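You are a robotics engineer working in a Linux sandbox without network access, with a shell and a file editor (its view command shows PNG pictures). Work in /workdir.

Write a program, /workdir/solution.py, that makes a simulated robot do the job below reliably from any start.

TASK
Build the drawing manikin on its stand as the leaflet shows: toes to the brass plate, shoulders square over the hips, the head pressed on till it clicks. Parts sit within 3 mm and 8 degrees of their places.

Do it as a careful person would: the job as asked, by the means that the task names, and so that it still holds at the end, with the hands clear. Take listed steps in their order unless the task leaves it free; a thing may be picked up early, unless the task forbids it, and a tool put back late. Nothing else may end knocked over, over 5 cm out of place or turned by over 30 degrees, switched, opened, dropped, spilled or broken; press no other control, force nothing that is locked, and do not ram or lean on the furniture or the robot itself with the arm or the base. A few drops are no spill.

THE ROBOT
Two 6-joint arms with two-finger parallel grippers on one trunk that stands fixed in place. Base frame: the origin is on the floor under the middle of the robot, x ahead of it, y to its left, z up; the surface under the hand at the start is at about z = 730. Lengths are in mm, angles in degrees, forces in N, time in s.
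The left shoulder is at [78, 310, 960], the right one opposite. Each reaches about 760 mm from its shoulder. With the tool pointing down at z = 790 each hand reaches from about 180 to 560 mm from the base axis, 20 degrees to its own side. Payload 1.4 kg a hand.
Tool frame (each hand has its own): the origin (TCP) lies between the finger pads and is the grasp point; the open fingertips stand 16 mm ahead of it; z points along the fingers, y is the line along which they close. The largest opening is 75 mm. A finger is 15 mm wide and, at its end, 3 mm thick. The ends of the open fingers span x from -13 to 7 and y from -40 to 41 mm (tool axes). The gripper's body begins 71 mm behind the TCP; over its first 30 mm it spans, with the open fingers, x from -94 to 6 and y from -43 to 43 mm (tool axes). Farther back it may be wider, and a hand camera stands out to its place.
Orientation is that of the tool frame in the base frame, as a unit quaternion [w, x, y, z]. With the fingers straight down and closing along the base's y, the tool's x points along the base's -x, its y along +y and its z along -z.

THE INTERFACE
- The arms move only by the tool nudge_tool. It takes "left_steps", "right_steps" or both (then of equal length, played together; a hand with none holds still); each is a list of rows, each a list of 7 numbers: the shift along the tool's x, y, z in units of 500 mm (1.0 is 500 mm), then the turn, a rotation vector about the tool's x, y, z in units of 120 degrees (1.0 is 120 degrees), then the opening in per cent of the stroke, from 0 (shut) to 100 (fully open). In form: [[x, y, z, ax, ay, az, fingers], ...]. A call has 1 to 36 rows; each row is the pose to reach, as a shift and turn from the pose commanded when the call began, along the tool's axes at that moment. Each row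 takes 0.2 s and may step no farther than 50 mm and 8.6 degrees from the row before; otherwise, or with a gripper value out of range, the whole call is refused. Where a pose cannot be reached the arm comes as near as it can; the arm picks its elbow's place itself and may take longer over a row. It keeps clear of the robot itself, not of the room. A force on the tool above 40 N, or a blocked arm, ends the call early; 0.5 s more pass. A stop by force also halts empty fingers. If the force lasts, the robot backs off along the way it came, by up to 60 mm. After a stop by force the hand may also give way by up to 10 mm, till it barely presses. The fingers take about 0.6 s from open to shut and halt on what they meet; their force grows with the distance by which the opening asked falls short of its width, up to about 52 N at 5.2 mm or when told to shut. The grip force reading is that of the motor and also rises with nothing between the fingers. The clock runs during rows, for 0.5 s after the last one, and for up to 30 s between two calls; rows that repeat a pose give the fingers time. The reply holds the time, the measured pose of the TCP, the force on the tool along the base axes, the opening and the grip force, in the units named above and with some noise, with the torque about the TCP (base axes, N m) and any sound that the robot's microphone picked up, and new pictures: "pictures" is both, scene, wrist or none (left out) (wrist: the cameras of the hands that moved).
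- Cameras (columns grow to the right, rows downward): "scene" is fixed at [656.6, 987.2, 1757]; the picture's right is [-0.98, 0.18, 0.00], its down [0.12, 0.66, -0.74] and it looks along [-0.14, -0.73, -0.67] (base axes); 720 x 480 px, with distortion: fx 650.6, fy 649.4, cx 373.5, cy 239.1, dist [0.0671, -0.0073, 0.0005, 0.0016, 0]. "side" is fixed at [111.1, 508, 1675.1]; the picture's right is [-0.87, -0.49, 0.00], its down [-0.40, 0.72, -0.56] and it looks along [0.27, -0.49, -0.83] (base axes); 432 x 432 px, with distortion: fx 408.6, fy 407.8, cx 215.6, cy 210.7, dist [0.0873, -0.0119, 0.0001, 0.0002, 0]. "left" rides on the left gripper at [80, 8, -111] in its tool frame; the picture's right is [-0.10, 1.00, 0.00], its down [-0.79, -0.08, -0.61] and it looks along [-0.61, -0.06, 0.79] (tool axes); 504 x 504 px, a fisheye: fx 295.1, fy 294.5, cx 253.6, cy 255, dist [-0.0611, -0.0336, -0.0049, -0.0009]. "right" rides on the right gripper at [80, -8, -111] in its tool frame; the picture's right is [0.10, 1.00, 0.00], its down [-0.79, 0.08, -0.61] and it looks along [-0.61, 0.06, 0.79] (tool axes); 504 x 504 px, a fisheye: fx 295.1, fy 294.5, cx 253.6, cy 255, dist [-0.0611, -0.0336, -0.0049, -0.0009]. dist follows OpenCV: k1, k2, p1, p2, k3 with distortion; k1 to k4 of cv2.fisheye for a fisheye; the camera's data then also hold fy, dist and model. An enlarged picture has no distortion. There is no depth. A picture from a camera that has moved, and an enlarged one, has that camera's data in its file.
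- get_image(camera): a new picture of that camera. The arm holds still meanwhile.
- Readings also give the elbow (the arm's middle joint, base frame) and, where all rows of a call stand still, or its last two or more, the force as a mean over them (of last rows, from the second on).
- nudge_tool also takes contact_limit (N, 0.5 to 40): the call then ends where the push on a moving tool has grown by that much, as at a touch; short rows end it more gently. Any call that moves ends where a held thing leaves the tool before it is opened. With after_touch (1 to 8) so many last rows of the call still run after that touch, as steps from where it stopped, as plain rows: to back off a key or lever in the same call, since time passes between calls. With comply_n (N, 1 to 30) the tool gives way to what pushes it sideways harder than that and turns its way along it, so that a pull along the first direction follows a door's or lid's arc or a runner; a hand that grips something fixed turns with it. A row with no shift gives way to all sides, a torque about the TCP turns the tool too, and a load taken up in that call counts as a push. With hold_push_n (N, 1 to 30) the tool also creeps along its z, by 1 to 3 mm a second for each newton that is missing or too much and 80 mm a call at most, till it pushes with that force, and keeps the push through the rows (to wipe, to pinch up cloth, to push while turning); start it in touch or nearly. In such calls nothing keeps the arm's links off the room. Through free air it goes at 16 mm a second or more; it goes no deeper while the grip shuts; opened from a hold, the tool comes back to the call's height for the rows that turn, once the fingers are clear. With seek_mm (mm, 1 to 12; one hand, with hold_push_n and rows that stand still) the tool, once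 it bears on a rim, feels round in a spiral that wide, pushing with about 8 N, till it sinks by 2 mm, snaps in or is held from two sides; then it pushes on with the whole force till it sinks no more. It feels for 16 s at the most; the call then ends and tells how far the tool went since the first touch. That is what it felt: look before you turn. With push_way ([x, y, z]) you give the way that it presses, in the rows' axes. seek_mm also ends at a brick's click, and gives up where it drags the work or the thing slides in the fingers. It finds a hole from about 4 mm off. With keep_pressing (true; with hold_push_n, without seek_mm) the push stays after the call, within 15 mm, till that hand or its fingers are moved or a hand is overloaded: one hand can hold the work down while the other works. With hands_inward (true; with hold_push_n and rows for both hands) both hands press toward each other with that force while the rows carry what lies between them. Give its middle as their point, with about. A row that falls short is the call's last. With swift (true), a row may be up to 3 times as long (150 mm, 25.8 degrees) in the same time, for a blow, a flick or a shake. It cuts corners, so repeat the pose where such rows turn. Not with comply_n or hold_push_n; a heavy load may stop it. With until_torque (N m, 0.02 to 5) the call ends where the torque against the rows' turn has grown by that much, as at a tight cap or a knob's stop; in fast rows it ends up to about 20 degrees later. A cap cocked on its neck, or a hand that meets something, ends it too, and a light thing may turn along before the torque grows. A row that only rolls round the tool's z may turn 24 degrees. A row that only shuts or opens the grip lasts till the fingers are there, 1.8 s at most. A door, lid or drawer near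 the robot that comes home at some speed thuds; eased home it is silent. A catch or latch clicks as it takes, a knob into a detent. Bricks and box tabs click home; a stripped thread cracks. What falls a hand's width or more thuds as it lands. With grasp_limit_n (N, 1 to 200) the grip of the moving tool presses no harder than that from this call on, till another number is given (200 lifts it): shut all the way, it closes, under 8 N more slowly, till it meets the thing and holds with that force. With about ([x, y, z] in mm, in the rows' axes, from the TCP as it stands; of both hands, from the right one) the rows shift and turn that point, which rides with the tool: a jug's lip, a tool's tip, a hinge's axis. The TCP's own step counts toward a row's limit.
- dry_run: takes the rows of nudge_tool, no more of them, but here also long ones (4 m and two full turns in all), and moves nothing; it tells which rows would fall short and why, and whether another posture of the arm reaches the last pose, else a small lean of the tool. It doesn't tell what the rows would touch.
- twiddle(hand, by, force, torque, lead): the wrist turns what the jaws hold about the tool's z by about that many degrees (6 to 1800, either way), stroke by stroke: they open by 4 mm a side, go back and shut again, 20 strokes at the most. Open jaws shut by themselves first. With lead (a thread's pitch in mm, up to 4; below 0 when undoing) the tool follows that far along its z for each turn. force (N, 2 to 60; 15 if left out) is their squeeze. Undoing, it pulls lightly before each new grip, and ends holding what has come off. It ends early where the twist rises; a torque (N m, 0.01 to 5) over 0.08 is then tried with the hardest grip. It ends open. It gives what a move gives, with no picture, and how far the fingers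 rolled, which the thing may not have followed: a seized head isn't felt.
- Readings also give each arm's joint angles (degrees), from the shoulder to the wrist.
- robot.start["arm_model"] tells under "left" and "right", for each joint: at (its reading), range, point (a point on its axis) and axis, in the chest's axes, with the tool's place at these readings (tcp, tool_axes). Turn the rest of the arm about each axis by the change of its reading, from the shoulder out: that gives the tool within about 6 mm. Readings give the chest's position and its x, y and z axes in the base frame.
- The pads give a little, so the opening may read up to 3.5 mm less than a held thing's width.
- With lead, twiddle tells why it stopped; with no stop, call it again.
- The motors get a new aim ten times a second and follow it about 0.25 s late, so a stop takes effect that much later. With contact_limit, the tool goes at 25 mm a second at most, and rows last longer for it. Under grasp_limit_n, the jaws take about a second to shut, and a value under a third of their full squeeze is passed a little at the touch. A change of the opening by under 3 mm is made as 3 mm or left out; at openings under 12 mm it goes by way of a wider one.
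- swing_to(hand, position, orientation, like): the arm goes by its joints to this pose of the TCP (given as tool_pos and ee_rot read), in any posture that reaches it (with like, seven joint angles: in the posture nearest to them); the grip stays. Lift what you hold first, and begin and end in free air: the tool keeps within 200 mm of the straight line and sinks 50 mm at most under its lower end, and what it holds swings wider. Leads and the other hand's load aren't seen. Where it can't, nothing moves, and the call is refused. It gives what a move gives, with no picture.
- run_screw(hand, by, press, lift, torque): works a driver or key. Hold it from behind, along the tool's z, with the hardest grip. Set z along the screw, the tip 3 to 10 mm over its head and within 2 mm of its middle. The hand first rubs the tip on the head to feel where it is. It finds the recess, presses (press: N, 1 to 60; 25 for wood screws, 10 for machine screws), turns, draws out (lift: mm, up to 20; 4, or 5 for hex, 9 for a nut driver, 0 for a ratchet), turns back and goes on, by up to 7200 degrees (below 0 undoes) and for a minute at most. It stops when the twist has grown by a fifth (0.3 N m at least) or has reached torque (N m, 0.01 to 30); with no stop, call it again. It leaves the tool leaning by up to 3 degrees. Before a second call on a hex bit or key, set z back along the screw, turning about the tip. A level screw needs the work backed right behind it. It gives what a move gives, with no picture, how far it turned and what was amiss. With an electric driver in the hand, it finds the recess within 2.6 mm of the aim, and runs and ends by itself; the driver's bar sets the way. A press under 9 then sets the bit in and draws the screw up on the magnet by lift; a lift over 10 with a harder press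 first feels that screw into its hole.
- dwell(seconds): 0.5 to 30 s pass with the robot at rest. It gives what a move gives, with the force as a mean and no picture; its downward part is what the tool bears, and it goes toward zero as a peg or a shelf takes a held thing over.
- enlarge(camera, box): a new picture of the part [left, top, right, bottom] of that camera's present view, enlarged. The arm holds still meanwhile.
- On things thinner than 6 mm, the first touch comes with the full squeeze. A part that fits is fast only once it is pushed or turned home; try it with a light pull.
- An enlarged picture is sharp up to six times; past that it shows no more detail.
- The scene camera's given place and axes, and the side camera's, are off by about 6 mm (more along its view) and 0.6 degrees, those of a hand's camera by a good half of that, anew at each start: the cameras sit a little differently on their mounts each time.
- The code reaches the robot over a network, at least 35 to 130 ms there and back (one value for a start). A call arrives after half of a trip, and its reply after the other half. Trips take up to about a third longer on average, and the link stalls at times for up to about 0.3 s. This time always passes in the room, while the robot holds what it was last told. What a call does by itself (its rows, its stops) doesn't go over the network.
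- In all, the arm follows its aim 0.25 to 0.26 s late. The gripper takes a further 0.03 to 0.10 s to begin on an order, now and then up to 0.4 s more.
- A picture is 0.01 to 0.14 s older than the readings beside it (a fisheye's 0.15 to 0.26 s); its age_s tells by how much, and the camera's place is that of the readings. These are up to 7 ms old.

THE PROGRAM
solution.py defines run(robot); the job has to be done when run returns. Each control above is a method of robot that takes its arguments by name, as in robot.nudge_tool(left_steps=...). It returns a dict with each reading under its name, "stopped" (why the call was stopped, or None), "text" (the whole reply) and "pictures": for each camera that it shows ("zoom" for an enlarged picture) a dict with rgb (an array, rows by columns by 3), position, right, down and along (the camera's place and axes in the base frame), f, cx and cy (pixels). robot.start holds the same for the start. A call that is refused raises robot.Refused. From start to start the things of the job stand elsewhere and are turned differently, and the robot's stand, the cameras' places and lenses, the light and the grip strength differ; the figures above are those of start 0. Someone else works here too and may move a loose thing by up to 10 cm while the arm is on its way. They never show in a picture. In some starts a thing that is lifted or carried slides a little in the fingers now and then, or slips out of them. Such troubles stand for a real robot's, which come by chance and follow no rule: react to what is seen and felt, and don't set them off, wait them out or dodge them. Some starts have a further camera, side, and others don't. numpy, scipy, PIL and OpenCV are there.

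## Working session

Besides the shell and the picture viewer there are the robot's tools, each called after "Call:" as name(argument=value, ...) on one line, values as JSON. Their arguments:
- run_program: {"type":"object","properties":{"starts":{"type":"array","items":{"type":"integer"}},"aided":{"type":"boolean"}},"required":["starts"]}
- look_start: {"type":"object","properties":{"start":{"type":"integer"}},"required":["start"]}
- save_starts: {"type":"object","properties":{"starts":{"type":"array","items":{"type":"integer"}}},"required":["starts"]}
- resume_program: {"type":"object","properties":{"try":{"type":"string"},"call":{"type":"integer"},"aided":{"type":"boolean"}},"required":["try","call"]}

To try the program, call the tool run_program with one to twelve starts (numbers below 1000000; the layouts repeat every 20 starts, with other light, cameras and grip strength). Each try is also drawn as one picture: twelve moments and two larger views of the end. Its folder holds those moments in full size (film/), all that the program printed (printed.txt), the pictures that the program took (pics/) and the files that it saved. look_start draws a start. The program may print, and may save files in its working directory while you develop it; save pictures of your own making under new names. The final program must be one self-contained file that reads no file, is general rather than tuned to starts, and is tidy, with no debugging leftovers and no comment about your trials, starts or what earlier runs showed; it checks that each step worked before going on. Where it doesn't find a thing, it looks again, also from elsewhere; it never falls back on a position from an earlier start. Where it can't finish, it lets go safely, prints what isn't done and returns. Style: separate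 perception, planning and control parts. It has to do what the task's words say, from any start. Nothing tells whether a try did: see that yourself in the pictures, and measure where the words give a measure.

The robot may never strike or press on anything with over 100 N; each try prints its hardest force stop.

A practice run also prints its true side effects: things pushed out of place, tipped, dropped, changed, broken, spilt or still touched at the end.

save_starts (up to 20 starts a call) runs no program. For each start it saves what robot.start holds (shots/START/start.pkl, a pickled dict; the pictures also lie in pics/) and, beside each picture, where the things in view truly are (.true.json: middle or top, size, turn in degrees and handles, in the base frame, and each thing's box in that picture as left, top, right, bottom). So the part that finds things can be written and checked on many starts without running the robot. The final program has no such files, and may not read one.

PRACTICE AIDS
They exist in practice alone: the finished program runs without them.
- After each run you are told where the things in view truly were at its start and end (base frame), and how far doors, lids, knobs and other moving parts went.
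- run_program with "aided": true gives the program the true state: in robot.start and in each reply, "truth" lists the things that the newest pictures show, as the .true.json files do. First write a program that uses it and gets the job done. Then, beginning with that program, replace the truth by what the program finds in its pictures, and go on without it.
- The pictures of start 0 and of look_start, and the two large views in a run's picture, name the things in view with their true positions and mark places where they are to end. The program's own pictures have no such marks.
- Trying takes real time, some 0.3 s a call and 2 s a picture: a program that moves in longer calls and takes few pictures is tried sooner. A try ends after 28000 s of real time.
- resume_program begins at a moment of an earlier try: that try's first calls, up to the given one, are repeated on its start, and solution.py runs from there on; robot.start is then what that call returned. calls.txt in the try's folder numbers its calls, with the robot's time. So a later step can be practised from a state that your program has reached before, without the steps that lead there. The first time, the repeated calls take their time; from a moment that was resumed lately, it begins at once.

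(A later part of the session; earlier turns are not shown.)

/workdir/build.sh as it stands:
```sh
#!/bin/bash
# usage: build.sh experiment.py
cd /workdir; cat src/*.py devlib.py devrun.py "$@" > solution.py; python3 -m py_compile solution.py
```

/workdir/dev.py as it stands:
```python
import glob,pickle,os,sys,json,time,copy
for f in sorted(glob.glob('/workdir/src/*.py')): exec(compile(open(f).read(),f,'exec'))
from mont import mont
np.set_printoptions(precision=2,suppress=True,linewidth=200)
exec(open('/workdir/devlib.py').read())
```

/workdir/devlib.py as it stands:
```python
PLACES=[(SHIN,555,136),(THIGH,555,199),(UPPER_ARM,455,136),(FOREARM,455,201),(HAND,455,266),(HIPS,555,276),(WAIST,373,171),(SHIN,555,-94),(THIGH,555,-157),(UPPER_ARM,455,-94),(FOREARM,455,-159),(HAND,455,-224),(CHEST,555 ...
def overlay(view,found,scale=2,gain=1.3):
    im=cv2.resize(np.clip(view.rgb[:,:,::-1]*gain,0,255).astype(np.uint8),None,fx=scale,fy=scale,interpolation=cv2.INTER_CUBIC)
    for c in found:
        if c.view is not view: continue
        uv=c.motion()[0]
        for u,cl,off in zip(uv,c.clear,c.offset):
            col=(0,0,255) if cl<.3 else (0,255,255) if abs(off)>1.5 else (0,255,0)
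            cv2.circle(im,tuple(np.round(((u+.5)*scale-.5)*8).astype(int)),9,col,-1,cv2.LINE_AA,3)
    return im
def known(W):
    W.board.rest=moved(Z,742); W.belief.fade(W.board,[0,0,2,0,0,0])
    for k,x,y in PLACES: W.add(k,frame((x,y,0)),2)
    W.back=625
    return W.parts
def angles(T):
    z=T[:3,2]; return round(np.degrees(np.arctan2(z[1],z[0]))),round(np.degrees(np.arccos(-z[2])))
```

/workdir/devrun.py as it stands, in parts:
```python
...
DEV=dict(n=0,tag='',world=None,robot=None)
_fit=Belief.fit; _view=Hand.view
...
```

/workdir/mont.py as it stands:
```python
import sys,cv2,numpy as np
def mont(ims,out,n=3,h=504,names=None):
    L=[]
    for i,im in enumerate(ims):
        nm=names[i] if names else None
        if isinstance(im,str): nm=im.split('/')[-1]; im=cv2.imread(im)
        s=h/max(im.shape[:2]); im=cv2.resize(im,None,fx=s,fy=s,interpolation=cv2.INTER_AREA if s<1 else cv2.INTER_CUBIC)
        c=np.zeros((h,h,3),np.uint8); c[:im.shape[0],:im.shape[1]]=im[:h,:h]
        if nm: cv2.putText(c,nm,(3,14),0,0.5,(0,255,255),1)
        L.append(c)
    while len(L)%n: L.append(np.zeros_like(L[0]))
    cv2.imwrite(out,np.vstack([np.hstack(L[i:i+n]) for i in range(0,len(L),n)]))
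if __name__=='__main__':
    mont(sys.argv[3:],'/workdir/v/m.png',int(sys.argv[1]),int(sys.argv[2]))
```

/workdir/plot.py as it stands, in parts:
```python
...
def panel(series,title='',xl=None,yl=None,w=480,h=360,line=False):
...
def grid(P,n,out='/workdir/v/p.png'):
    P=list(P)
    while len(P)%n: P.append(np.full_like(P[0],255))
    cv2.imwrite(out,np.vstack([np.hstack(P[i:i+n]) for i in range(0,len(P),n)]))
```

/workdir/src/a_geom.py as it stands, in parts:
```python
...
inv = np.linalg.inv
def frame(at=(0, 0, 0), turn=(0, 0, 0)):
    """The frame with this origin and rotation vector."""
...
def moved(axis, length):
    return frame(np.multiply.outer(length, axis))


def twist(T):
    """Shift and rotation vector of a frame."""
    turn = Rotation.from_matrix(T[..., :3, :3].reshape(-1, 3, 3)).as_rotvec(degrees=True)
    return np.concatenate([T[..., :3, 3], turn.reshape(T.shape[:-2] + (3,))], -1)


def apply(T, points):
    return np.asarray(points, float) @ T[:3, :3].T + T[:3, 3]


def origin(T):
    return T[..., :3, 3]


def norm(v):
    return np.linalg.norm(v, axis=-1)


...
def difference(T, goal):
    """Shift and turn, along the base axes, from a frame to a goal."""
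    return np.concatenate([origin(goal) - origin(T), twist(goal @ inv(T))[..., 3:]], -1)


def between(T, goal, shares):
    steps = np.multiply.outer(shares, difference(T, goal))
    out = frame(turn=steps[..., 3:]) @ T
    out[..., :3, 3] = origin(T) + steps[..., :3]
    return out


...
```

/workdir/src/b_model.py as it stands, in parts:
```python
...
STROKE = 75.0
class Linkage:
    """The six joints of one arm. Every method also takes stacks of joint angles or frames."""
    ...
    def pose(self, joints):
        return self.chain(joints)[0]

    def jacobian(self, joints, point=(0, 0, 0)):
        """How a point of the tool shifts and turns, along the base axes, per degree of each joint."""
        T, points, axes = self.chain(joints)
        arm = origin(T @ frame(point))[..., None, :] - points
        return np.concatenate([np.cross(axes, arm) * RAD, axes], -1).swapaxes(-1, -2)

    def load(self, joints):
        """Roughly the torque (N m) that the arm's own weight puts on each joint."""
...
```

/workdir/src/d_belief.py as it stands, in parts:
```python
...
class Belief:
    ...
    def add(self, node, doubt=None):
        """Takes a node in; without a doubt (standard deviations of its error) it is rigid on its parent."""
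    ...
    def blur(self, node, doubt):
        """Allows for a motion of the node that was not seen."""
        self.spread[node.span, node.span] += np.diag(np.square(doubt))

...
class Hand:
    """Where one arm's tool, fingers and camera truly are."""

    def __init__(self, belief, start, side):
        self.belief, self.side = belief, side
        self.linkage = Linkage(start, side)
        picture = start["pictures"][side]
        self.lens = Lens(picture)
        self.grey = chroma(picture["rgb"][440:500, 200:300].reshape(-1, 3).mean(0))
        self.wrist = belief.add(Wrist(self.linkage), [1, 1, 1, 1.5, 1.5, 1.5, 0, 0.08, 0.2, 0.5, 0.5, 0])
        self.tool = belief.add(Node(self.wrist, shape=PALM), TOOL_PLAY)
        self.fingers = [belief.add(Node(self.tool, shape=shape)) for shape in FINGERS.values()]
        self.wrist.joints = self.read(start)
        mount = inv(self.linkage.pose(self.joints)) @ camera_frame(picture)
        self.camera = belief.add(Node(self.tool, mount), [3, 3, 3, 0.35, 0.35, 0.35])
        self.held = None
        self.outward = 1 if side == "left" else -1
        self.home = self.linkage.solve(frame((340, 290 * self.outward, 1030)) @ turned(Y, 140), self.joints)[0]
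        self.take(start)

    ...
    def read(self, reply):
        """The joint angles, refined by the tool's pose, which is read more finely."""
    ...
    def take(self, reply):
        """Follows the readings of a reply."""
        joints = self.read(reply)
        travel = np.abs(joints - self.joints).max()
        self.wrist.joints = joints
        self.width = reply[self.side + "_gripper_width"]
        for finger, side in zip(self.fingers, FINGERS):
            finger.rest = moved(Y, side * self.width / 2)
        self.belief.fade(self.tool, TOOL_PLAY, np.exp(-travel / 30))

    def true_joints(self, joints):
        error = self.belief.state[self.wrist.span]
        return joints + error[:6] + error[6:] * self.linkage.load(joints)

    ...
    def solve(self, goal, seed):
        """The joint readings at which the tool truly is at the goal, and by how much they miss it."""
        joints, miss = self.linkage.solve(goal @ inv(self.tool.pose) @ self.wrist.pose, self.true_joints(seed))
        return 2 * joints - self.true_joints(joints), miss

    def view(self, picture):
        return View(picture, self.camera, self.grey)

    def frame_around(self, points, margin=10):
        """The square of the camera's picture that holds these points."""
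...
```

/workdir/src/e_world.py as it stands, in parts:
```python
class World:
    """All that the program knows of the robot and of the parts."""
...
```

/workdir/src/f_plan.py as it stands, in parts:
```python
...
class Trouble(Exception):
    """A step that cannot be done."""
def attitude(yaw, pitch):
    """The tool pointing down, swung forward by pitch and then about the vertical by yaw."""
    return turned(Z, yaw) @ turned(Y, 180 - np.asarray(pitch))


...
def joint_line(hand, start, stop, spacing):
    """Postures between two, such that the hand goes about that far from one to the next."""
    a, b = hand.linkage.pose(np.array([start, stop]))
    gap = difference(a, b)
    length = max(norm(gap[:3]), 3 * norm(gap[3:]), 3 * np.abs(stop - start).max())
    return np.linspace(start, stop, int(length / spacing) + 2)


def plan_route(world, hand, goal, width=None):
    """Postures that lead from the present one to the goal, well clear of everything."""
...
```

View /workdir/v/p.png

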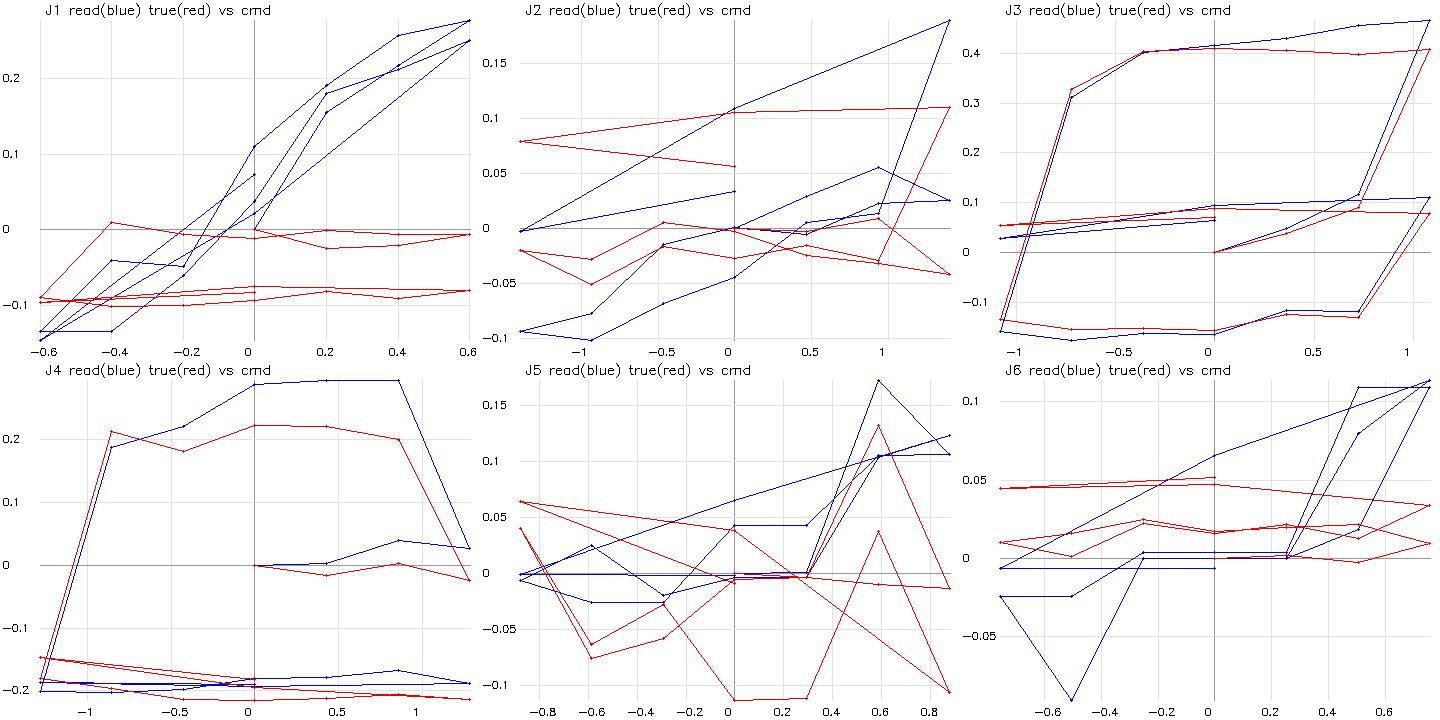

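```bash
cd /workdir && cat > t4.py <<'E'
exec(open('dev.py').read())
from plot import *
L=pickle.load(open('runs/012_start1/L.pkl','rb'))
st=pickle.load(open('shots/1/start.pkl','rb')); K=Linkage(st,'right')
S=L[-1][4]; Pn=[];Pm=[]
for j in range(6):
    R=[l for l in L if l[0]==j]
    c=np.array([l[1][j] for l in R]); q=np.array([l[2] for l in R]); T=np.array([S@l[3] for l in R])
    J=K.jacobian(q[0]); d=difference(T[0],T); w=np.array([1,1,1,3,3,3])
    others=q-q[0]; others[:,j]=0
    r=(d-others@J.T)*w; col=J[:,j]*w
    tr=r@col/(col@col)
    F=np.array([l[6] for l in R])
    if j<3: print(np.c_[c-q[:,j],F][:13])
    Pn.append(panel([(c-q[:,j],q[:,j]-q[0,j]-tr)],f'J{j+1} read-true vs u',line=False))
print(K.load(q[0]))
grid(Pn,3)
E
python3 t4.py
```

```text
[[ 0.01  0.6   1.2   0.1 ]
 [ 0.05  0.7   0.1   0.1 ]
 [ 0.19  0.5   0.    0.2 ]
 [ 0.33  1.   -0.2   0.  ]
 [ 0.15  0.3   1.2   0.2 ]
 [ 0.02  0.6   0.3   0.7 ]
 [-0.1  -0.4  -0.4  -0.2 ]
 [-0.14 -0.3   0.1   1.1 ]
 [-0.35 -0.5   0.8  -0.3 ]
 [-0.46 -0.4   0.5   1.  ]
 [-0.26  1.1  -0.4   0.  ]
 [-0.13  0.    0.    0.7 ]
 [-0.03 -1.1  -0.9   0.3 ]]
[[-0.01 -0.5   0.6   0.7 ]
 [ 0.43 -1.1  -0.7   0.1 ]
 [ 0.87 -1.8  -0.6   1.7 ]
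 [ 1.37 -1.7  -0.8   1.8 ]
 [ 0.9  -1.6  -0.9   1.1 ]
 [ 0.46  0.1   0.3   0.8 ]
 [-0.01  0.   -1.4  -0.7 ]
 [-0.46 -0.2  -0.6  -0.3 ]
 [-0.86  0.8   1.1  -0.9 ]
 [-1.31 -0.4  -0.1  -2.8 ]
 [-0.84  0.9   0.7  -1.4 ]
 [-0.41 -0.3   0.2  -0.9 ]
 [ 0.04 -0.7  -1.2   0.5 ]]
[[ 0.04  1.3   0.9   0.  ]
 [ 0.35  1.6   0.4   0.6 ]
 [ 0.64  2.6   0.9  -0.2 ]
 [ 0.66  1.3   0.4   0.3 ]
 [ 0.31 -0.5   0.3  -0.9 ]
 [-0.03  0.1  -0.6  -0.1 ]
 [-0.38 -0.6  -0.5  -0.3 ]
 [-0.72 -2.4  -1.2  -1.7 ]
 [-1.   -2.6  -0.3  -1.5 ]
 [-0.89 -1.9  -1.4  -0.3 ]
 [-0.51  0.2  -0.2   0.7 ]
 [-0.16  0.   -0.4  -0.4 ]
 [ 0.2   1.7   0.3   0.2 ]]
[0.   6.31 4.36 1.05 0.06 0.  ]
```

View /workdir/v/p.png

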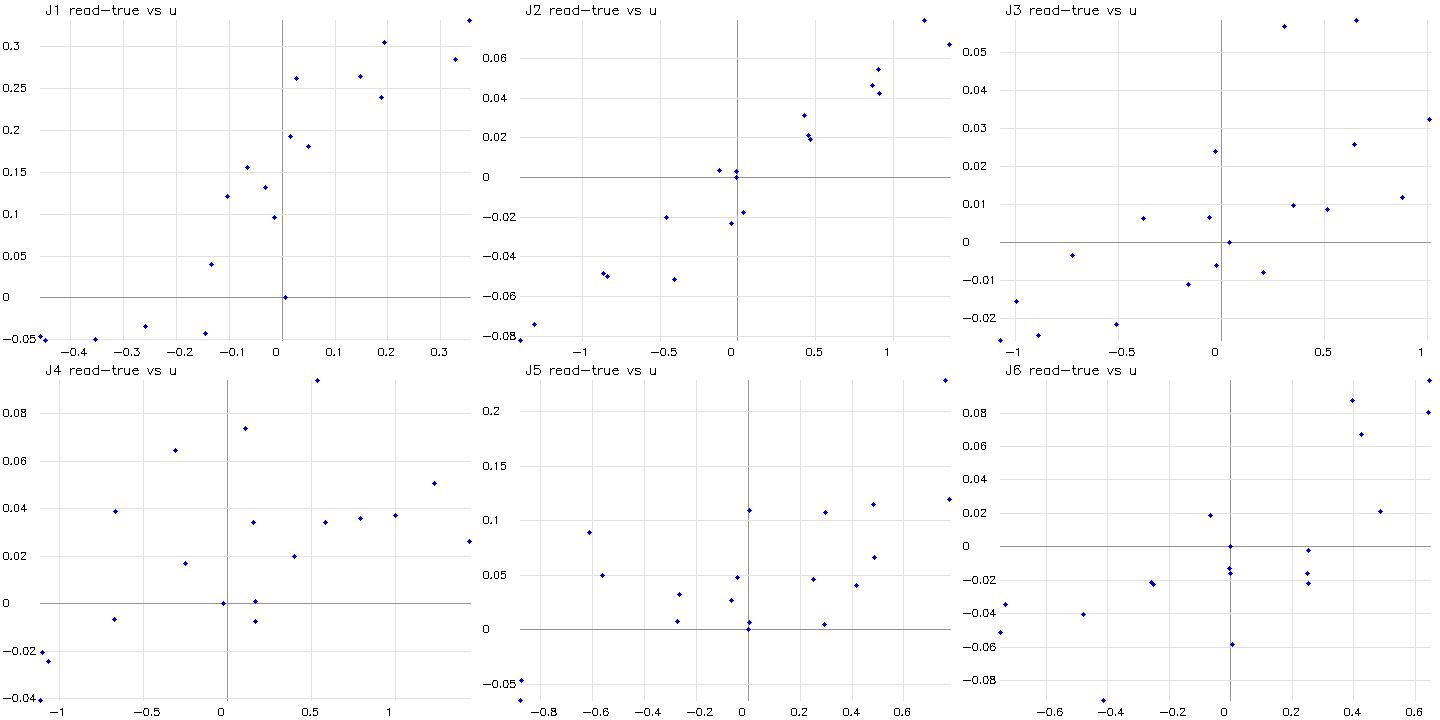

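```bash
cd /workdir && python3 - <<'E'
import re
p='src/d_belief.py'; s=open(p).read()
s=s.replace('''    """Where one arm's tool, fingers and camera truly are."""

''','''    """Where one arm's tool, fingers and camera truly are.

    The readings are the motors'. Pulled by their command, they run ahead of the links: by the gears' flex,
    and in the first joint, which no weight bears on, by its backlash.
    """

    FLEX = np.array([0.055, 0.055, 0.025, 0.03, 0.08, 0.08])
    BACKLASH = 0.15
    TAUT = 0.12

''')
s=s.replace('''        self.wrist.joints = self.read(start)
''','''        self.wrist.joints = self.command = self.read(start)
''')
s=s.replace('''        joints = self.read(reply)
        travel =''','''        motors = self.read(reply)
        self.pull = self.command - motors
        joints = motors - self.FLEX * self.pull
        if abs(self.pull[0]) > self.TAUT:
            joints[0] -= self.BACKLASH * np.sign(self.pull[0])
        else:
            joints[0] = np.clip(self.joints[0], joints[0] - self.BACKLASH, joints[0] + self.BACKLASH)
        travel =''')
s=s.replace('''np.exp(-travel / 30))
''','''np.exp(-max(travel - 0.3, 0) / 30))

    def command_for(self, joints, pull):
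        """The command that pulls so hard at links that stand at these angles."""
        command = joints + pull * (1 + self.FLEX)
        command[..., 0] += self.BACKLASH * np.clip(pull[0] / self.TAUT, -1, 1)
        return command
''')
open(p,'w').write(s)
E
cat > src/g_arm.py <<'E'
# ======================================================================================
# Control 1: moving one arm, whose joints are soft and stick.
# ======================================================================================


class Arm:
    """A joint slips only once its command leads it by some way; under a lesser pull it creeps."""

    CREEP_PULL = np.array([0.33, 1.1, 0.55, 0.8, 0.5, 0.5])
    CREEP_RATE = np.array([0.023, 0.0072, 0.021, 0.005, 0.002, 0.006])  # per second

    def __init__(self, robot, world, hand):
        self.robot, self.world, self.hand = robot, world, hand
        self.lead = np.array([[0.5, 1.3, 1.05, 1.45, 1.0, 0.85], [-0.5, -1.85, -1.45, -1.5, -1.0, -0.85]])
        self.fingers = 100.0
        self.lost = False
        self.reply = robot.start

    def take(self, reply):
        self.reply = reply
        for hand in self.world.hands:
            hand.take(reply)

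    def send(self, commands, **options):
        """Plays joint commands, one a row, as steps of the tool."""
        hand = self.hand
        rows, last = [], hand.command
        for command in commands:
            gap = difference(*hand.linkage.pose(np.array([last, command])))
            rows += list(np.linspace(last, command, int(max(norm(gap[:3]) / 45, norm(gap[3:]) / 7.5)) + 2)[1:])
            last = command
        for first in range(0, len(rows), 36):
            chunk = np.array(rows[first:first + 36])
            steps = twist(inv(hand.linkage.pose(hand.command)) @ hand.linkage.pose(chunk)) / ([500] * 3 + [120] * 3)
            steps = [[*map(float, step), self.fingers] for step in steps]
            reply = self.robot.nudge_tool(**{hand.side + "_steps": steps}, pictures="none", **options)
            self.lost = bool(reply["stopped"])
            hand.command = hand.read(reply) if self.lost else chunk[-1]
            self.take(reply)
            if self.lost:
                break
        return self.reply

    def regain(self):
        """After a stop the command is unknown; a move to where the hand is makes it known again."""
        side, reply = self.hand.side, self.reply
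        self.hand.command, self.lost = self.hand.read(reply), False
        self.take(self.robot.swing_to(hand=side, position=reply[side + "_tool_pos"],
                                      orientation=reply[side + "_ee_rot"], like=reply[side + "_joint angles"]))

    def steady(self):
        """Takes the pull off the joints, but for enough to keep the first one's backlash taken up."""
        pull = np.eye(6)[0] * np.copysign(0.2, self.hand.pull[0])
        for _ in range(3):
            self.send([self.hand.command_for(self.hand.joints, pull)])
            if abs(self.hand.pull[0]) > self.hand.TAUT:
                break

    def follow(self, postures, spacing=26):
        """Goes through the postures, each joint's command leading it by what its friction takes."""
        hand = self.hand
        commands, way, last = [], np.zeros(6), hand.joints
        for posture in postures:
            if np.abs(posture - last).max() > 0.02:
                change = posture - last
                way = np.sign(change) * (np.abs(change) > 0.15)
                lead = np.select([way > 0, way < 0], self.lead)
                commands += list(hand.command_for(joint_line(hand, last, posture, spacing)[1:], lead))
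                last = posture
        if commands:
            self.send(commands + commands[-1:] * 2 + [hand.command_for(last, np.eye(6)[0] * 0.25 * way[0])])
            short = np.clip(last - hand.joints, -0.6, 0.6) * (np.abs(change) > 1) * (not self.lost)
            self.lead += 0.15 * short * np.array([way > 0, way < 0])
        return self.reply

    def travel(self, joints, width=None):
        if self.lost:
            self.regain()
        return self.follow(plan_route(self.world, self.hand, joints, width))

    def postures(self, goals):
        joints, miss = self.hand.solve(goals, self.hand.joints)
        if miss.max() > 3:
            raise Trouble(f"the {self.hand.side} hand cannot reach")
        return joints

    def slide(self, goal, spacing=12):
        """A straight move of the tool; it ends some two millimetres off."""
        tool = self.hand.tool.pose
        count = int(norm(origin(goal) - origin(tool)) / 20) + 1
        return self.follow(self.postures(between(tool, goal, np.arange(1, count + 1) / count)), spacing)

    def creep(self, point, goal, within=0.2, axis=Z, patience=150):
        """Brings a point of the tool to a goal, slowly and without slips: across the axis sooner than along it."""
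        hand = self.hand
        deadline = self.reply["time_s"] + patience
        while True:
            error = goal - apply(hand.tool.pose, point)
            if norm(error) < within or self.reply["time_s"] > deadline or self.lost:
                break
            along = error @ axis
            step = error + (np.clip(along, -1, 1) - along) * axis
            J = hand.linkage.jacobian(hand.true_joints(hand.joints), point)[:3]
            seconds = np.linalg.pinv(J * self.CREEP_PULL * self.CREEP_RATE) @ step
            duration = max(np.abs(seconds).max(), 2.5)
            pull = self.CREEP_PULL * seconds / duration
            self.send([hand.command_for(hand.joints, pull)] * int(min(duration - 1, 6) / 0.2))
        self.steady()
        return norm(error)

    def grip(self, width, **options):
        self.fingers = float(np.clip(width / STROKE * 100, 0, 100))
        return self.send([self.hand.command] * 4, **options)

    def picture(self, points=None):
        """A view from this hand's camera: all of it, or enlarged around some points."""
        side = self.hand.side
        if points is None:
            return self.hand.view(self.robot.get_image(camera=side)["pictures"][side])
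        reply = self.robot.enlarge(camera=side, box=self.hand.frame_around(points))
        return self.hand.view(reply["pictures"]["zoom"])
E
cat > x4.py <<'E'
def run(robot):
    W=DEV['world']=World(robot.start); B=W.belief; P=known(W); L=[]; rng=np.random.default_rng(int(abs(robot.start['left_tool_pos'][0])*10))
    stand=P[-1]
    for h in W.hands:
        a=Arm(robot,W,h); o=h.outward
        send=a.send
        def logged(c,**k):
            q=h.joints; t=a.reply['time_s']; r=send(c,**k); L.append((h.side,tag,q,h.joints,h.pull,a.reply['time_s']-t,origin(h.tool.pose))); return r
        a.send=logged; tag='go'
        a.travel(h.home); _fit(B,[a.picture()],P+h.fingers)
        for at,y,p in(((490,21+50*o,890),-45*o,50),((430,21+20*o,960),-15*o,35)):
            tag='go'; a.travel(h.solve(frame(at)@attitude(y,p),h.home)[0]); a.steady()
            for _ in range(2): _fit(B,[a.picture()],P)
            for i in range(4):
                d=np.r_[rng.normal(0,1.8,2),-4*(i%2)]
                goal=origin(h.tool.pose)+d; t=a.reply['time_s']; tag='creep'; s0=origin(stand.pose)
                r=a.creep(np.zeros(3),goal); e0=origin(h.tool.pose)-goal
                B.blur(h.tool,[.5,.5,.5,.1,.1,.1]); _fit(B,[a.picture()],P)
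                print(h.side,d,'t',round(a.reply['time_s']-t),'res',round(r,2),e0,'seen',origin(h.tool.pose)-goal-(origin(stand.pose)-s0))
            for i in range(3):
                tag='slide'; goal=moved(Z,(10,-5,-5)[i])@frame(np.r_[rng.normal(0,1.5,2),0])@h.tool.pose; s0=origin(stand.pose)
                a.slide(goal,6); a.steady(); e0=origin(h.tool.pose)-origin(goal)
                B.blur(h.tool,[.5,.5,.5,.1,.1,.1]); _fit(B,[a.picture()],P)
                print('   slide',e0,'seen',origin(h.tool.pose)-origin(goal)-(origin(stand.pose)-s0))
        tag='go'; a.travel(h.home); print(a.lead)
    pickle.dump(L,open('L.pkl','wb'))
E
./build.sh x4.py
```

```text
(no output)
```

Call:
run_program(starts=[1,2])

```text
start 1: the program ran to its end; ended at 1391 s after 311 calls; force stops 0; side effects: none; picture: runs/013_start1/film.png
truly, at the start (base frame, mm): manikin shin middle [544.0, 136.0, 792.0], turned -90.0 degrees; manikin thigh middle [555.0, 199.0, 788.0], turned -90.0 degrees; manikin upper arm middle [455.0, 136.0, 776.0], turned -90.0 degrees; manikin forearm middle [455.0, 201.0, 770.0], turned -90.0 degrees; manikin hand middle [455.0, 266.0, 764.0], turned -90.0 degrees; manikin shin middle [544.0, -94.0, 792.0], turned -90.0 degrees; manikin thigh middle [555.0, -157.0, 788.0], turned -90.0 degrees; manikin upper arm middle [455.0, -94.0, 776.0], turned -90.0 degrees; manikin forearm middle [455.0, -159.0, 770.0], turned -90.0 degrees; manikin hand middle [455.0, -224.0, 764.0], turned -90.0 degrees; manikin hips middle [555.0, 276.0, 777.0], turned -90.0 degrees; manikin waist middle [373.0, 171.0, 751.0], turned -90.0 degrees; manikin chest middle [555.0, -264.0, 785.0], turned -90.0 degrees; manikin head middle [373.0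, -129.0, 764.0], turned 180.0 degrees; rinsing cup middle [375.0, 441.0, 763.0], turned -90.0 degrees; clamp knob middle [365.0, 536.0, 750.0], turned 180.0 degrees
truly, at the end (base frame, mm): manikin shin middle [544.0, 136.0, 792.0], turned -90.0 degrees; manikin thigh middle [555.0, 199.0, 788.0], turned -90.0 degrees; manikin upper arm middle [455.0, 136.0, 776.0], turned -90.0 degrees; manikin forearm middle [455.0, 201.0, 770.0], turned -90.0 degrees; manikin hand middle [455.0, 266.0, 764.0], turned -90.0 degrees; manikin shin middle [544.0, -94.0, 792.0], turned -90.0 degrees; manikin thigh middle [555.0, -157.0, 788.0], turned -90.0 degrees; manikin upper arm middle [455.0, -94.0, 776.0], turned -90.0 degrees; manikin forearm middle [455.0, -159.0, 770.0], turned -90.0 degrees; manikin hand middle [455.0, -224.0, 764.0], turned -90.0 degrees; manikin hips middle [555.0, 276.0, 777.0], turned -90.0 degrees; manikin waist middle [373.0, 171.0, 751.0], turned -90.0 degrees; manikin chest middle [555.0, -264.0, 785.0], turned -90.0 degrees; manikin head middle [373.0, -129.0, 764.0], turned 180.0 degrees; rinsing cup middle [375.0, 441.0, 763.0], turned -90.0 degrees; canvas clamp middle [487.0, 481.0, 753.0], turned -90.0 degrees
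left [1.59 0.09 0.  ] t 68 res 0.18 [-0.31 -0.18 -0.01] seen [-0.23 -0.03 -0.02]
left [ 0.06 -1.07 -4.  ] t 121 res 0.17 [ 0.02 -0.25 -0.05] seen [ 0.37 -0.3   0.31]
left [-3.46  1.17  0.  ] t 88 res 0.16 [-0.03 -0.07  0.07] seen [-0.29 -0.06 -0.21]
left [ 2.57  2.21 -4.  ] t 124 res 0.12 [ 0.18  0.21 -0.15] seen [ 0.3   0.15 -0.2 ]
   slide [-1.39 -0.33 -0.65] seen [-1.28 -0.41 -0.73]
   slide [-0.88  0.    0.89] seen [-0.81  0.35  0.79]
   slide [-0.51 -1.28  2.21] seen [-0.37 -1.11  2.4 ]
left [2.31 1.76 0.  ] t 47 res 0.11 [-0.08 -0.02 -0.12] seen [-0.59  0.07 -0.24]
left [-2.91  1.51 -4.  ] t 153 res 0.26 [-0.23 -0.08  0.1 ] seen [-0.32  0.01  0.1 ]
left [0.81 1.12 0.  ] t 65 res 0.18 [-0.22 -0.13 -0.11] seen [-0.55 -0.24 -0.13]
left [-0.43 -0.02 -4.  ] t 152 res 0.24 [-0.4  -0.55  0.01] seen [-0.01 -0.06 -0.13]
   slide [0.44 1.33 0.06] seen [-0.03  1.09  0.15]
   slide [-0.78 -0.07 -1.97] seen [-0.83 -0.11 -2.08]
   slide [ 0.32 -0.61 -2.63] seen [ 0.11 -0.73 -2.85]
[[ 0.43  1.28  1.1   1.4   1.    0.93]
 [-0.58 -1.56 -1.44 -1.45 -1.04 -0.94]]
right [2.14 1.17 0.  ] t 62 res 0.12 [ 0.06  0.02 -0.04] seen [ 0.1  -0.26 -0.09]
right [-1.81 -1.73 -4.  ] t 76 res 0.06 [-0.03  0.05 -0.04] seen [ 0.26 -0.11  0.02]
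right [ 2.05 -0.92  0.  ] t 35 res 0.19 [-0.27  0.05  0.1 ] seen [ 0.04  0.07 -0.04]
right [ 1.34  1.73 -4.  ] t 104 res 0.12 [ 0.08 -0.04  0.17] seen [-0.33  0.35  0.25]
   slide [-0.34 -0.26 -2.1 ] seen [-0.69 -0.14 -1.8 ]
   slide [-1.79 -0.2  -1.24] seen [-1.35 -0.64 -1.31]
   slide [-0.23 -0.23  1.44] seen [-0.12 -0.02  1.05]
right [-2.39 -0.37  0.  ] t 53 res 0.18 [-0.16  0.02 -0.09] seen [ 0.35 -1.03 -0.24]
right [-0.42 -1.18 -4.  ] t 67 res 0.09 [0.09 0.01 0.03] seen [-0.02  0.08 -0.02]
right [0.89 0.27 0.  ] t 53 res 0.19 [ 0.41 -0.09 -0.01] seen [ 0.36 -0.06  0.02]
right [-1.97 -0.1  -4.  ] t 60 res 0.09 [0.05 0.   0.04] seen [ 0.04 -0.03 -0.15]
   slide [-2.7  -0.76 -2.26] seen [-2.67 -0.83 -2.21]
   slide [ 1.01 -2.17 -3.05] seen [ 0.71 -2.16 -2.88]
   slide [-0.73  1.19 -2.41] seen [-0.37  0.94 -2.72]
[[ 0.48  1.26  1.1   1.47  1.    0.94]
 [-0.5  -1.66 -1.56 -1.46 -0.96 -0.9 ]]

start 2: the program ran to its end; ended at 1503 s after 337 calls; force stops 0; side effects: none; picture: runs/013_start2/film.png
truly, at the start (base frame, mm): manikin shin middle [544.0, 136.0, 792.0], turned -90.0 degrees; manikin thigh middle [555.0, 199.0, 788.0], turned -90.0 degrees; manikin upper arm middle [455.0, 136.0, 776.0], turned -90.0 degrees; manikin forearm middle [455.0, 201.0, 770.0], turned -90.0 degrees; manikin hand middle [455.0, 266.0, 764.0], turned -90.0 degrees; manikin shin middle [544.0, -94.0, 792.0], turned -90.0 degrees; manikin thigh middle [555.0, -157.0, 788.0], turned -90.0 degrees; manikin upper arm middle [455.0, -94.0, 776.0], turned -90.0 degrees; manikin forearm middle [455.0, -159.0, 770.0], turned -90.0 degrees; manikin hand middle [455.0, -224.0, 764.0], turned -90.0 degrees; manikin hips middle [555.0, 276.0, 777.0], turned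 -90.0 degrees; manikin waist middle [373.0, 171.0, 751.0], turned -90.0 degrees; manikin chest middle [555.0, -264.0, 785.0], turned -90.0 degrees; manikin head middle [373.0, -129.0, 764.0], turned 180.0 degrees; rinsing cup middle [375.0, 441.0, 763.0], turned -90.0 degrees; clamp knob middle [365.0, 536.0, 750.0], turned 180.0 degrees
truly, at the end (base frame, mm): manikin shin middle [544.0, 136.0, 792.0], turned -90.0 degrees; manikin thigh middle [555.0, 199.0, 788.0], turned -90.0 degrees; manikin upper arm middle [455.0, 136.0, 776.0], turned -90.0 degrees; manikin forearm middle [455.0, 201.0, 770.0], turned -90.0 degrees; manikin hand middle [455.0, 266.0, 764.0], turned -90.0 degrees; manikin shin middle [544.0, -94.0, 792.0], turned -90.0 degrees; manikin thigh middle [555.0, -157.0, 788.0], turned -90.0 degrees; manikin upper arm middle [455.0, -94.0, 776.0], turned -90.0 degrees; manikin forearm middle [455.0, -159.0, 770.0], turned -90.0 degrees; manikin hand middle [455.0, -224.0, 764.0], turned -90.0 degrees; manikin hips middle [555.0, 276.0, 777.0], turned -90.0 degrees; manikin waist middle [373.0, 171.0, 751.0], turned -90.0 degrees; manikin chest middle [555.0, -264.0, 785.0], turned -90.0 degrees; manikin head middle [373.0, -129.0, 764.0], turned 180.0 degrees; rinsing cup middle [375.0, 441.0, 763.0], turned -90.0 degrees; canvas clamp middle [487.0, 481.0, 753.0], turned -90.0 degrees
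left [1.59 0.09 0.  ] t 42 res 0.19 [-0.17  0.03 -0.05] seen [-0.1  -0.18 -0.35]
left [ 0.06 -1.07 -4.  ] t 81 res 0.19 [0.2  0.16 0.05] seen [0.39 0.32 0.13]
left [-3.46  1.17  0.  ] t 108 res 0.14 [-0.09 -0.09 -0.22] seen [-0.16 -0.08 -0.34]
left [ 2.57  2.21 -4.  ] t 93 res 0.1 [ 0.05 -0.03  0.04] seen [0.11 0.11 0.01]
   slide [ 1.67 -1.89  2.65] seen [ 1.98 -1.83  2.62]
   slide [-1.73  1.03 -1.7 ] seen [-1.85  0.65 -1.66]
   slide [-0.31 -0.17 -1.9 ] seen [ 0.1   0.22 -1.74]
left [2.31 1.76 0.  ] t 62 res 0.14 [0.06 0.26 0.12] seen [0.57 1.44 0.19]
left [-2.91  1.51 -4.  ] t 73 res 0.19 [-0.17 -0.24 -0.01] seen [-0.24 -0.06  0.04]
left [0.81 1.12 0.  ] t 75 res 0.18 [0.1  0.1  0.01] seen [-0.08  0.22 -0.28]
left [-0.43 -0.02 -4.  ] t 117 res 0.17 [-0.04 -0.37  0.12] seen [ 0.14 -0.19  0.07]
   slide [ 1.39 -0.08  1.34] seen [ 1.13 -0.15  1.48]
   slide [-0.18 -0.32  1.91] seen [-0.03 -0.62  1.85]
   slide [-0.55  0.5  -2.8 ] seen [-0.47  0.78 -2.87]
[[ 0.45  1.29  1.    1.43  1.08  0.92]
 [-0.5  -1.57 -1.38 -1.49 -1.03 -0.84]]
right [2.14 1.17 0.  ] t 44 res 0.18 [0.06 0.03 0.14] seen [-0.06  0.35  0.46]
right [-1.81 -1.73 -4.  ] t 144 res 0.19 [-0.01  0.15  0.15] seen [0.08 0.02 0.02]
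right [ 2.05 -0.92  0.  ] t 155 res 1.19 [ 0.66 -0.4   0.28] seen [0.38 0.03 0.24]
right [ 1.34  1.73 -4.  ] t 126 res 0.09 [-0.13 -0.51 -0.14] seen [ 0.5  -0.29 -0.19]
   slide [ 1.61 -0.73 -0.18] seen [ 1.37 -0.7   0.08]
   slide [-0.23  0.25 -2.16] seen [-0.09  0.19 -2.3 ]
   slide [ 0.15 -1.57 -1.52] seen [ 0.35 -1.52 -1.79]
right [-2.39 -0.37  0.  ] t 107 res 0.18 [-0.26 -0.04 -0.02] seen [ 0.34 -0.37  0.08]
right [-0.42 -1.18 -4.  ] t 38 res 0.18 [ 0.24 -0.5  -0.11] seen [ 0.01 -0.42  0.08]
right [0.89 0.27 0.  ] t 47 res 0.12 [ 0.05 -0.01 -0.03] seen [ 0.02  0.19 -0.16]
right [-1.97 -0.1  -4.  ] t 126 res 0.08 [ 0.13 -0.24 -0.1 ] seen [-0.33  0.13  0.16]
   slide [ 1.6  -0.24  1.88] seen [ 2.02 -0.66  2.14]
   slide [-0.8   0.41 -1.09] seen [-0.7   0.16 -1.37]
   slide [-0.63  0.79 -4.  ] seen [-0.67  0.78 -3.9 ]
[[ 0.47  1.35  0.96  1.64  1.07  0.91]
 [-0.47 -1.64 -1.55 -1.53 -1.   -0.81]]
```

```bash
cd /workdir && python3 - <<'E'
import json,glob
seen={}
for f in glob.glob('shots/*/pics/*.true.json'):
    for t in json.load(open(f))['things']:
        seen.setdefault(t['name'],set()).add((tuple(t['centre']),tuple(t['size']),t['yaw']))
for k,v in seen.items():
    if not any(w in k for w in('shin','thigh','arm','hand','hips','waist','chest','head')): print(k,v)
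E
python3 mont.py 4 400 shots/{0,1,2,3,4,5}/pics/000_scene.png shots/{0,1,2,3,4,5}/pics/000_right.png
```

```text
rinsing cup {((375.0, 441.0, 763.0), (40.0, 40.0, 42.0), -90.0)}
clamp knob {((365.0, 536.0, 750.0), (28.0, 28.0, 16.0), 180.0)}
manikin parts board {((485.0, -99.0, 741.0), (820.0, 320.0, 23.0), -90.0)}
```

View /workdir/v/m.png

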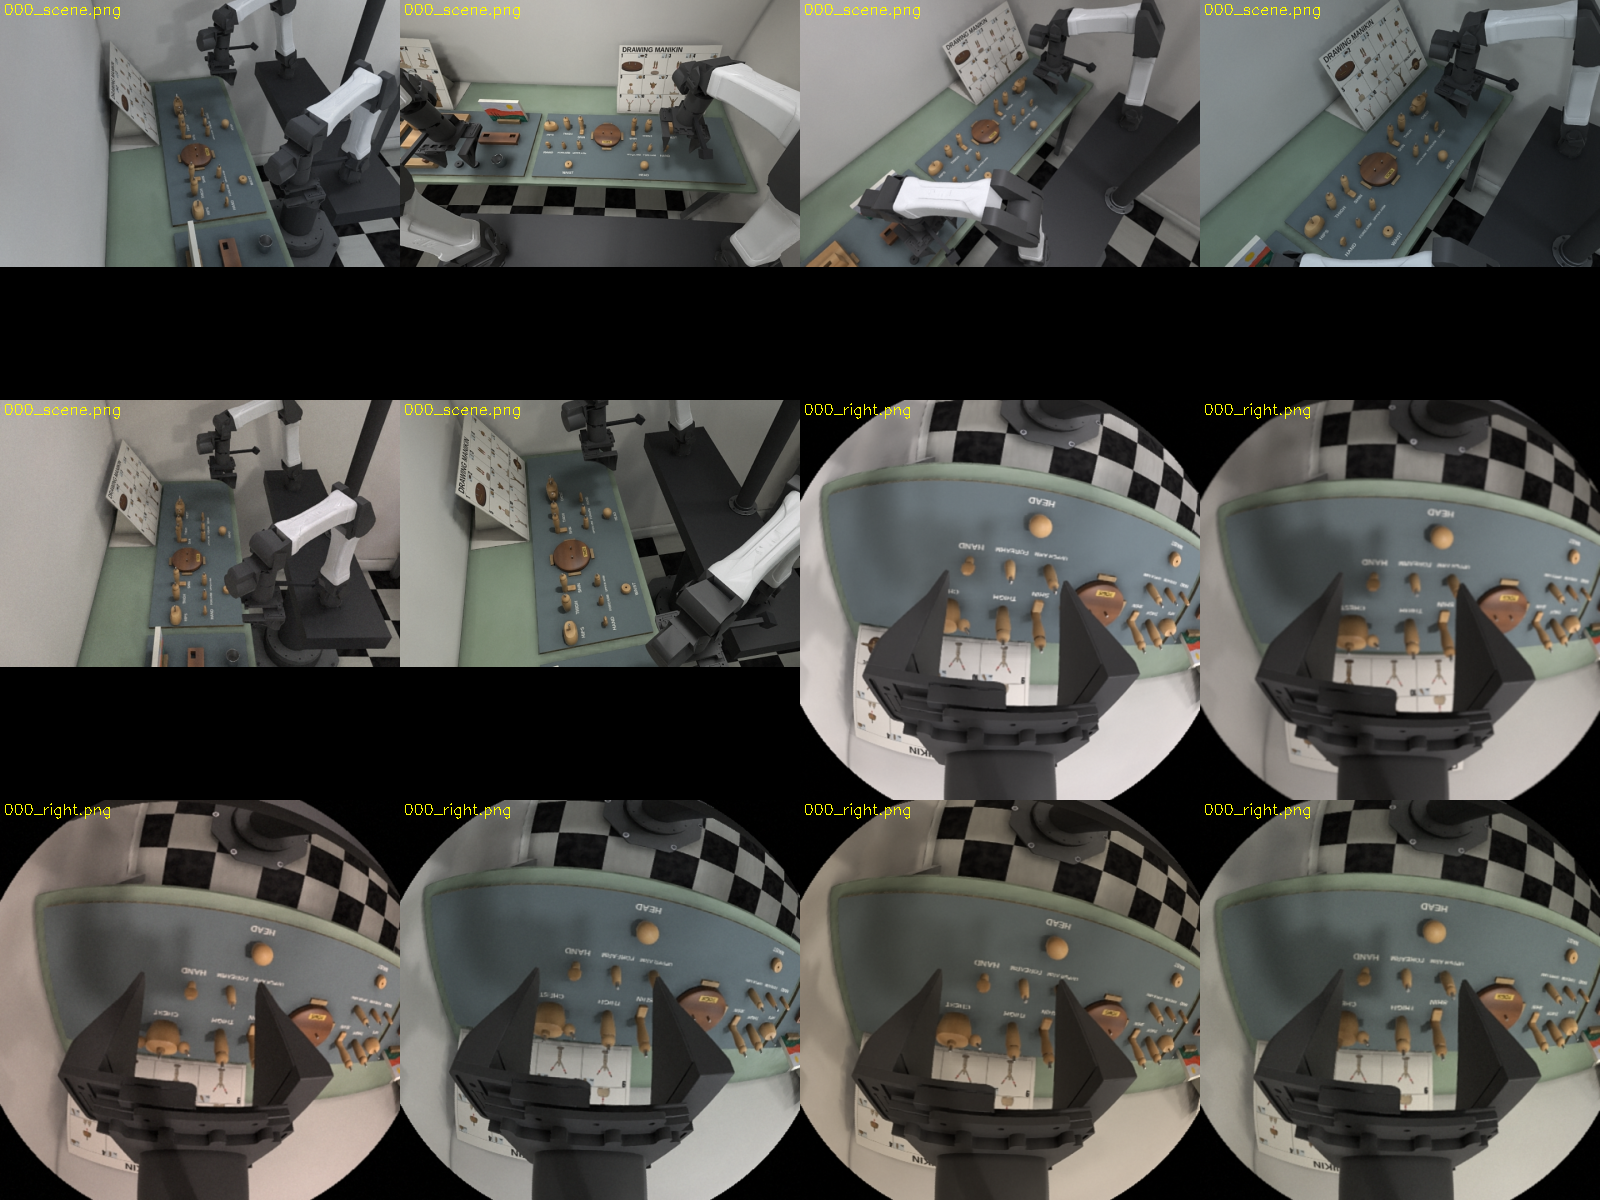

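```bash
cd /workdir && sed -n 1,6p runs/013_start1/calls.txt | cut -c1-400; python3 - <<'E'
import pickle
st=pickle.load(open('shots/1/start.pkl','rb')); print(st['text'][:1500]); print(st['arm_model']['left'])
E
```

```text
1 2.9 s nudge_tool
2 3.0 s get_image
3 7.0 s nudge_tool
4 7.8 s nudge_tool
5 7.8 s get_image
6 8.2 s get_image
time_s: 0.0
left_tool_pos: [273.1, 440.9, 957.0]
left_ee_rot: [-0.015, -0.007, 1.0, 0.001]
left_wrist_force: [0.2, -0.5, 1.4]
left_ft_torque: [0.03, 0.03, -0.02]
left_gripper_width: 75.1
left_finger_force: 0.1
left_joint angles: [-28.3, 6.2, 0.0, 103.7, 71.6, 90.9, -27.5]
left_elbow: [102.9, 323.1, 1221.9]
right_tool_pos: [341.4, -197.2, 961.4]
right_ee_rot: [0.003, -0.005, 1.0, 0.01]
right_wrist_force: [-0.9, 0.6, 0.5]
right_ft_torque: [0.0, 0.01, 0.04]
right_gripper_width: 75.1
right_finger_force: 0.2
right_joint angles: [17.2, 14.7, 0.0, 92.1, 72.6, 89.0, 16.6]
right_elbow: [142.8, -274.0, 1214.8]
chest position: [-0.0, -0.0, 959.9]
chest axes: [[1.0, -0.0004, 0.0], [0.0004, 1.0, 0.0], [0.0, 0.0, 1.0]]
head pan, tilt: [1.7, 55.3]
{'at': [-28.34, 6.18, 0.0, 103.66, 71.62, 90.89, -27.51], 'range': [[-148.0, 173.0], [-88.0, 118.0], [0.0, 0.0], [2.0, 175.0], [-88.0, 88.0], [2.0, 178.0], [-118.0, 118.0]], 'point': [[60.0, 300.0, -40.9], [77.6, 309.5, 0.0], [77.6, 309.5, 0.0], [102.6, 323.0, 262.5], [323.4, 442.0, 235.7], [356.5, 459.9, 160.8], [320.7, 441.2, 126.5]], 'axis': [[0.0, 0.0, -1.0], [-0.4747, 0.8801, 0.0], [0.0, 0.0, 0.0], [-0.4747, 0.8801, 0.0], [-0.4747, 0.8801, 0.0], [0.8799, 0.4745, -0.0255], [0.0298, -0.0015, 0.9996]], 'slides': [False, False, False, False, False, False, False], 'tcp': [272.8, 440.8, -3.1], 'tool_axes': [[-0.9995, -0.0144, 0.0298], [-0.0143, 0.9999, 0.002], [-0.0298, 0.0015, -0.9996]]}
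```

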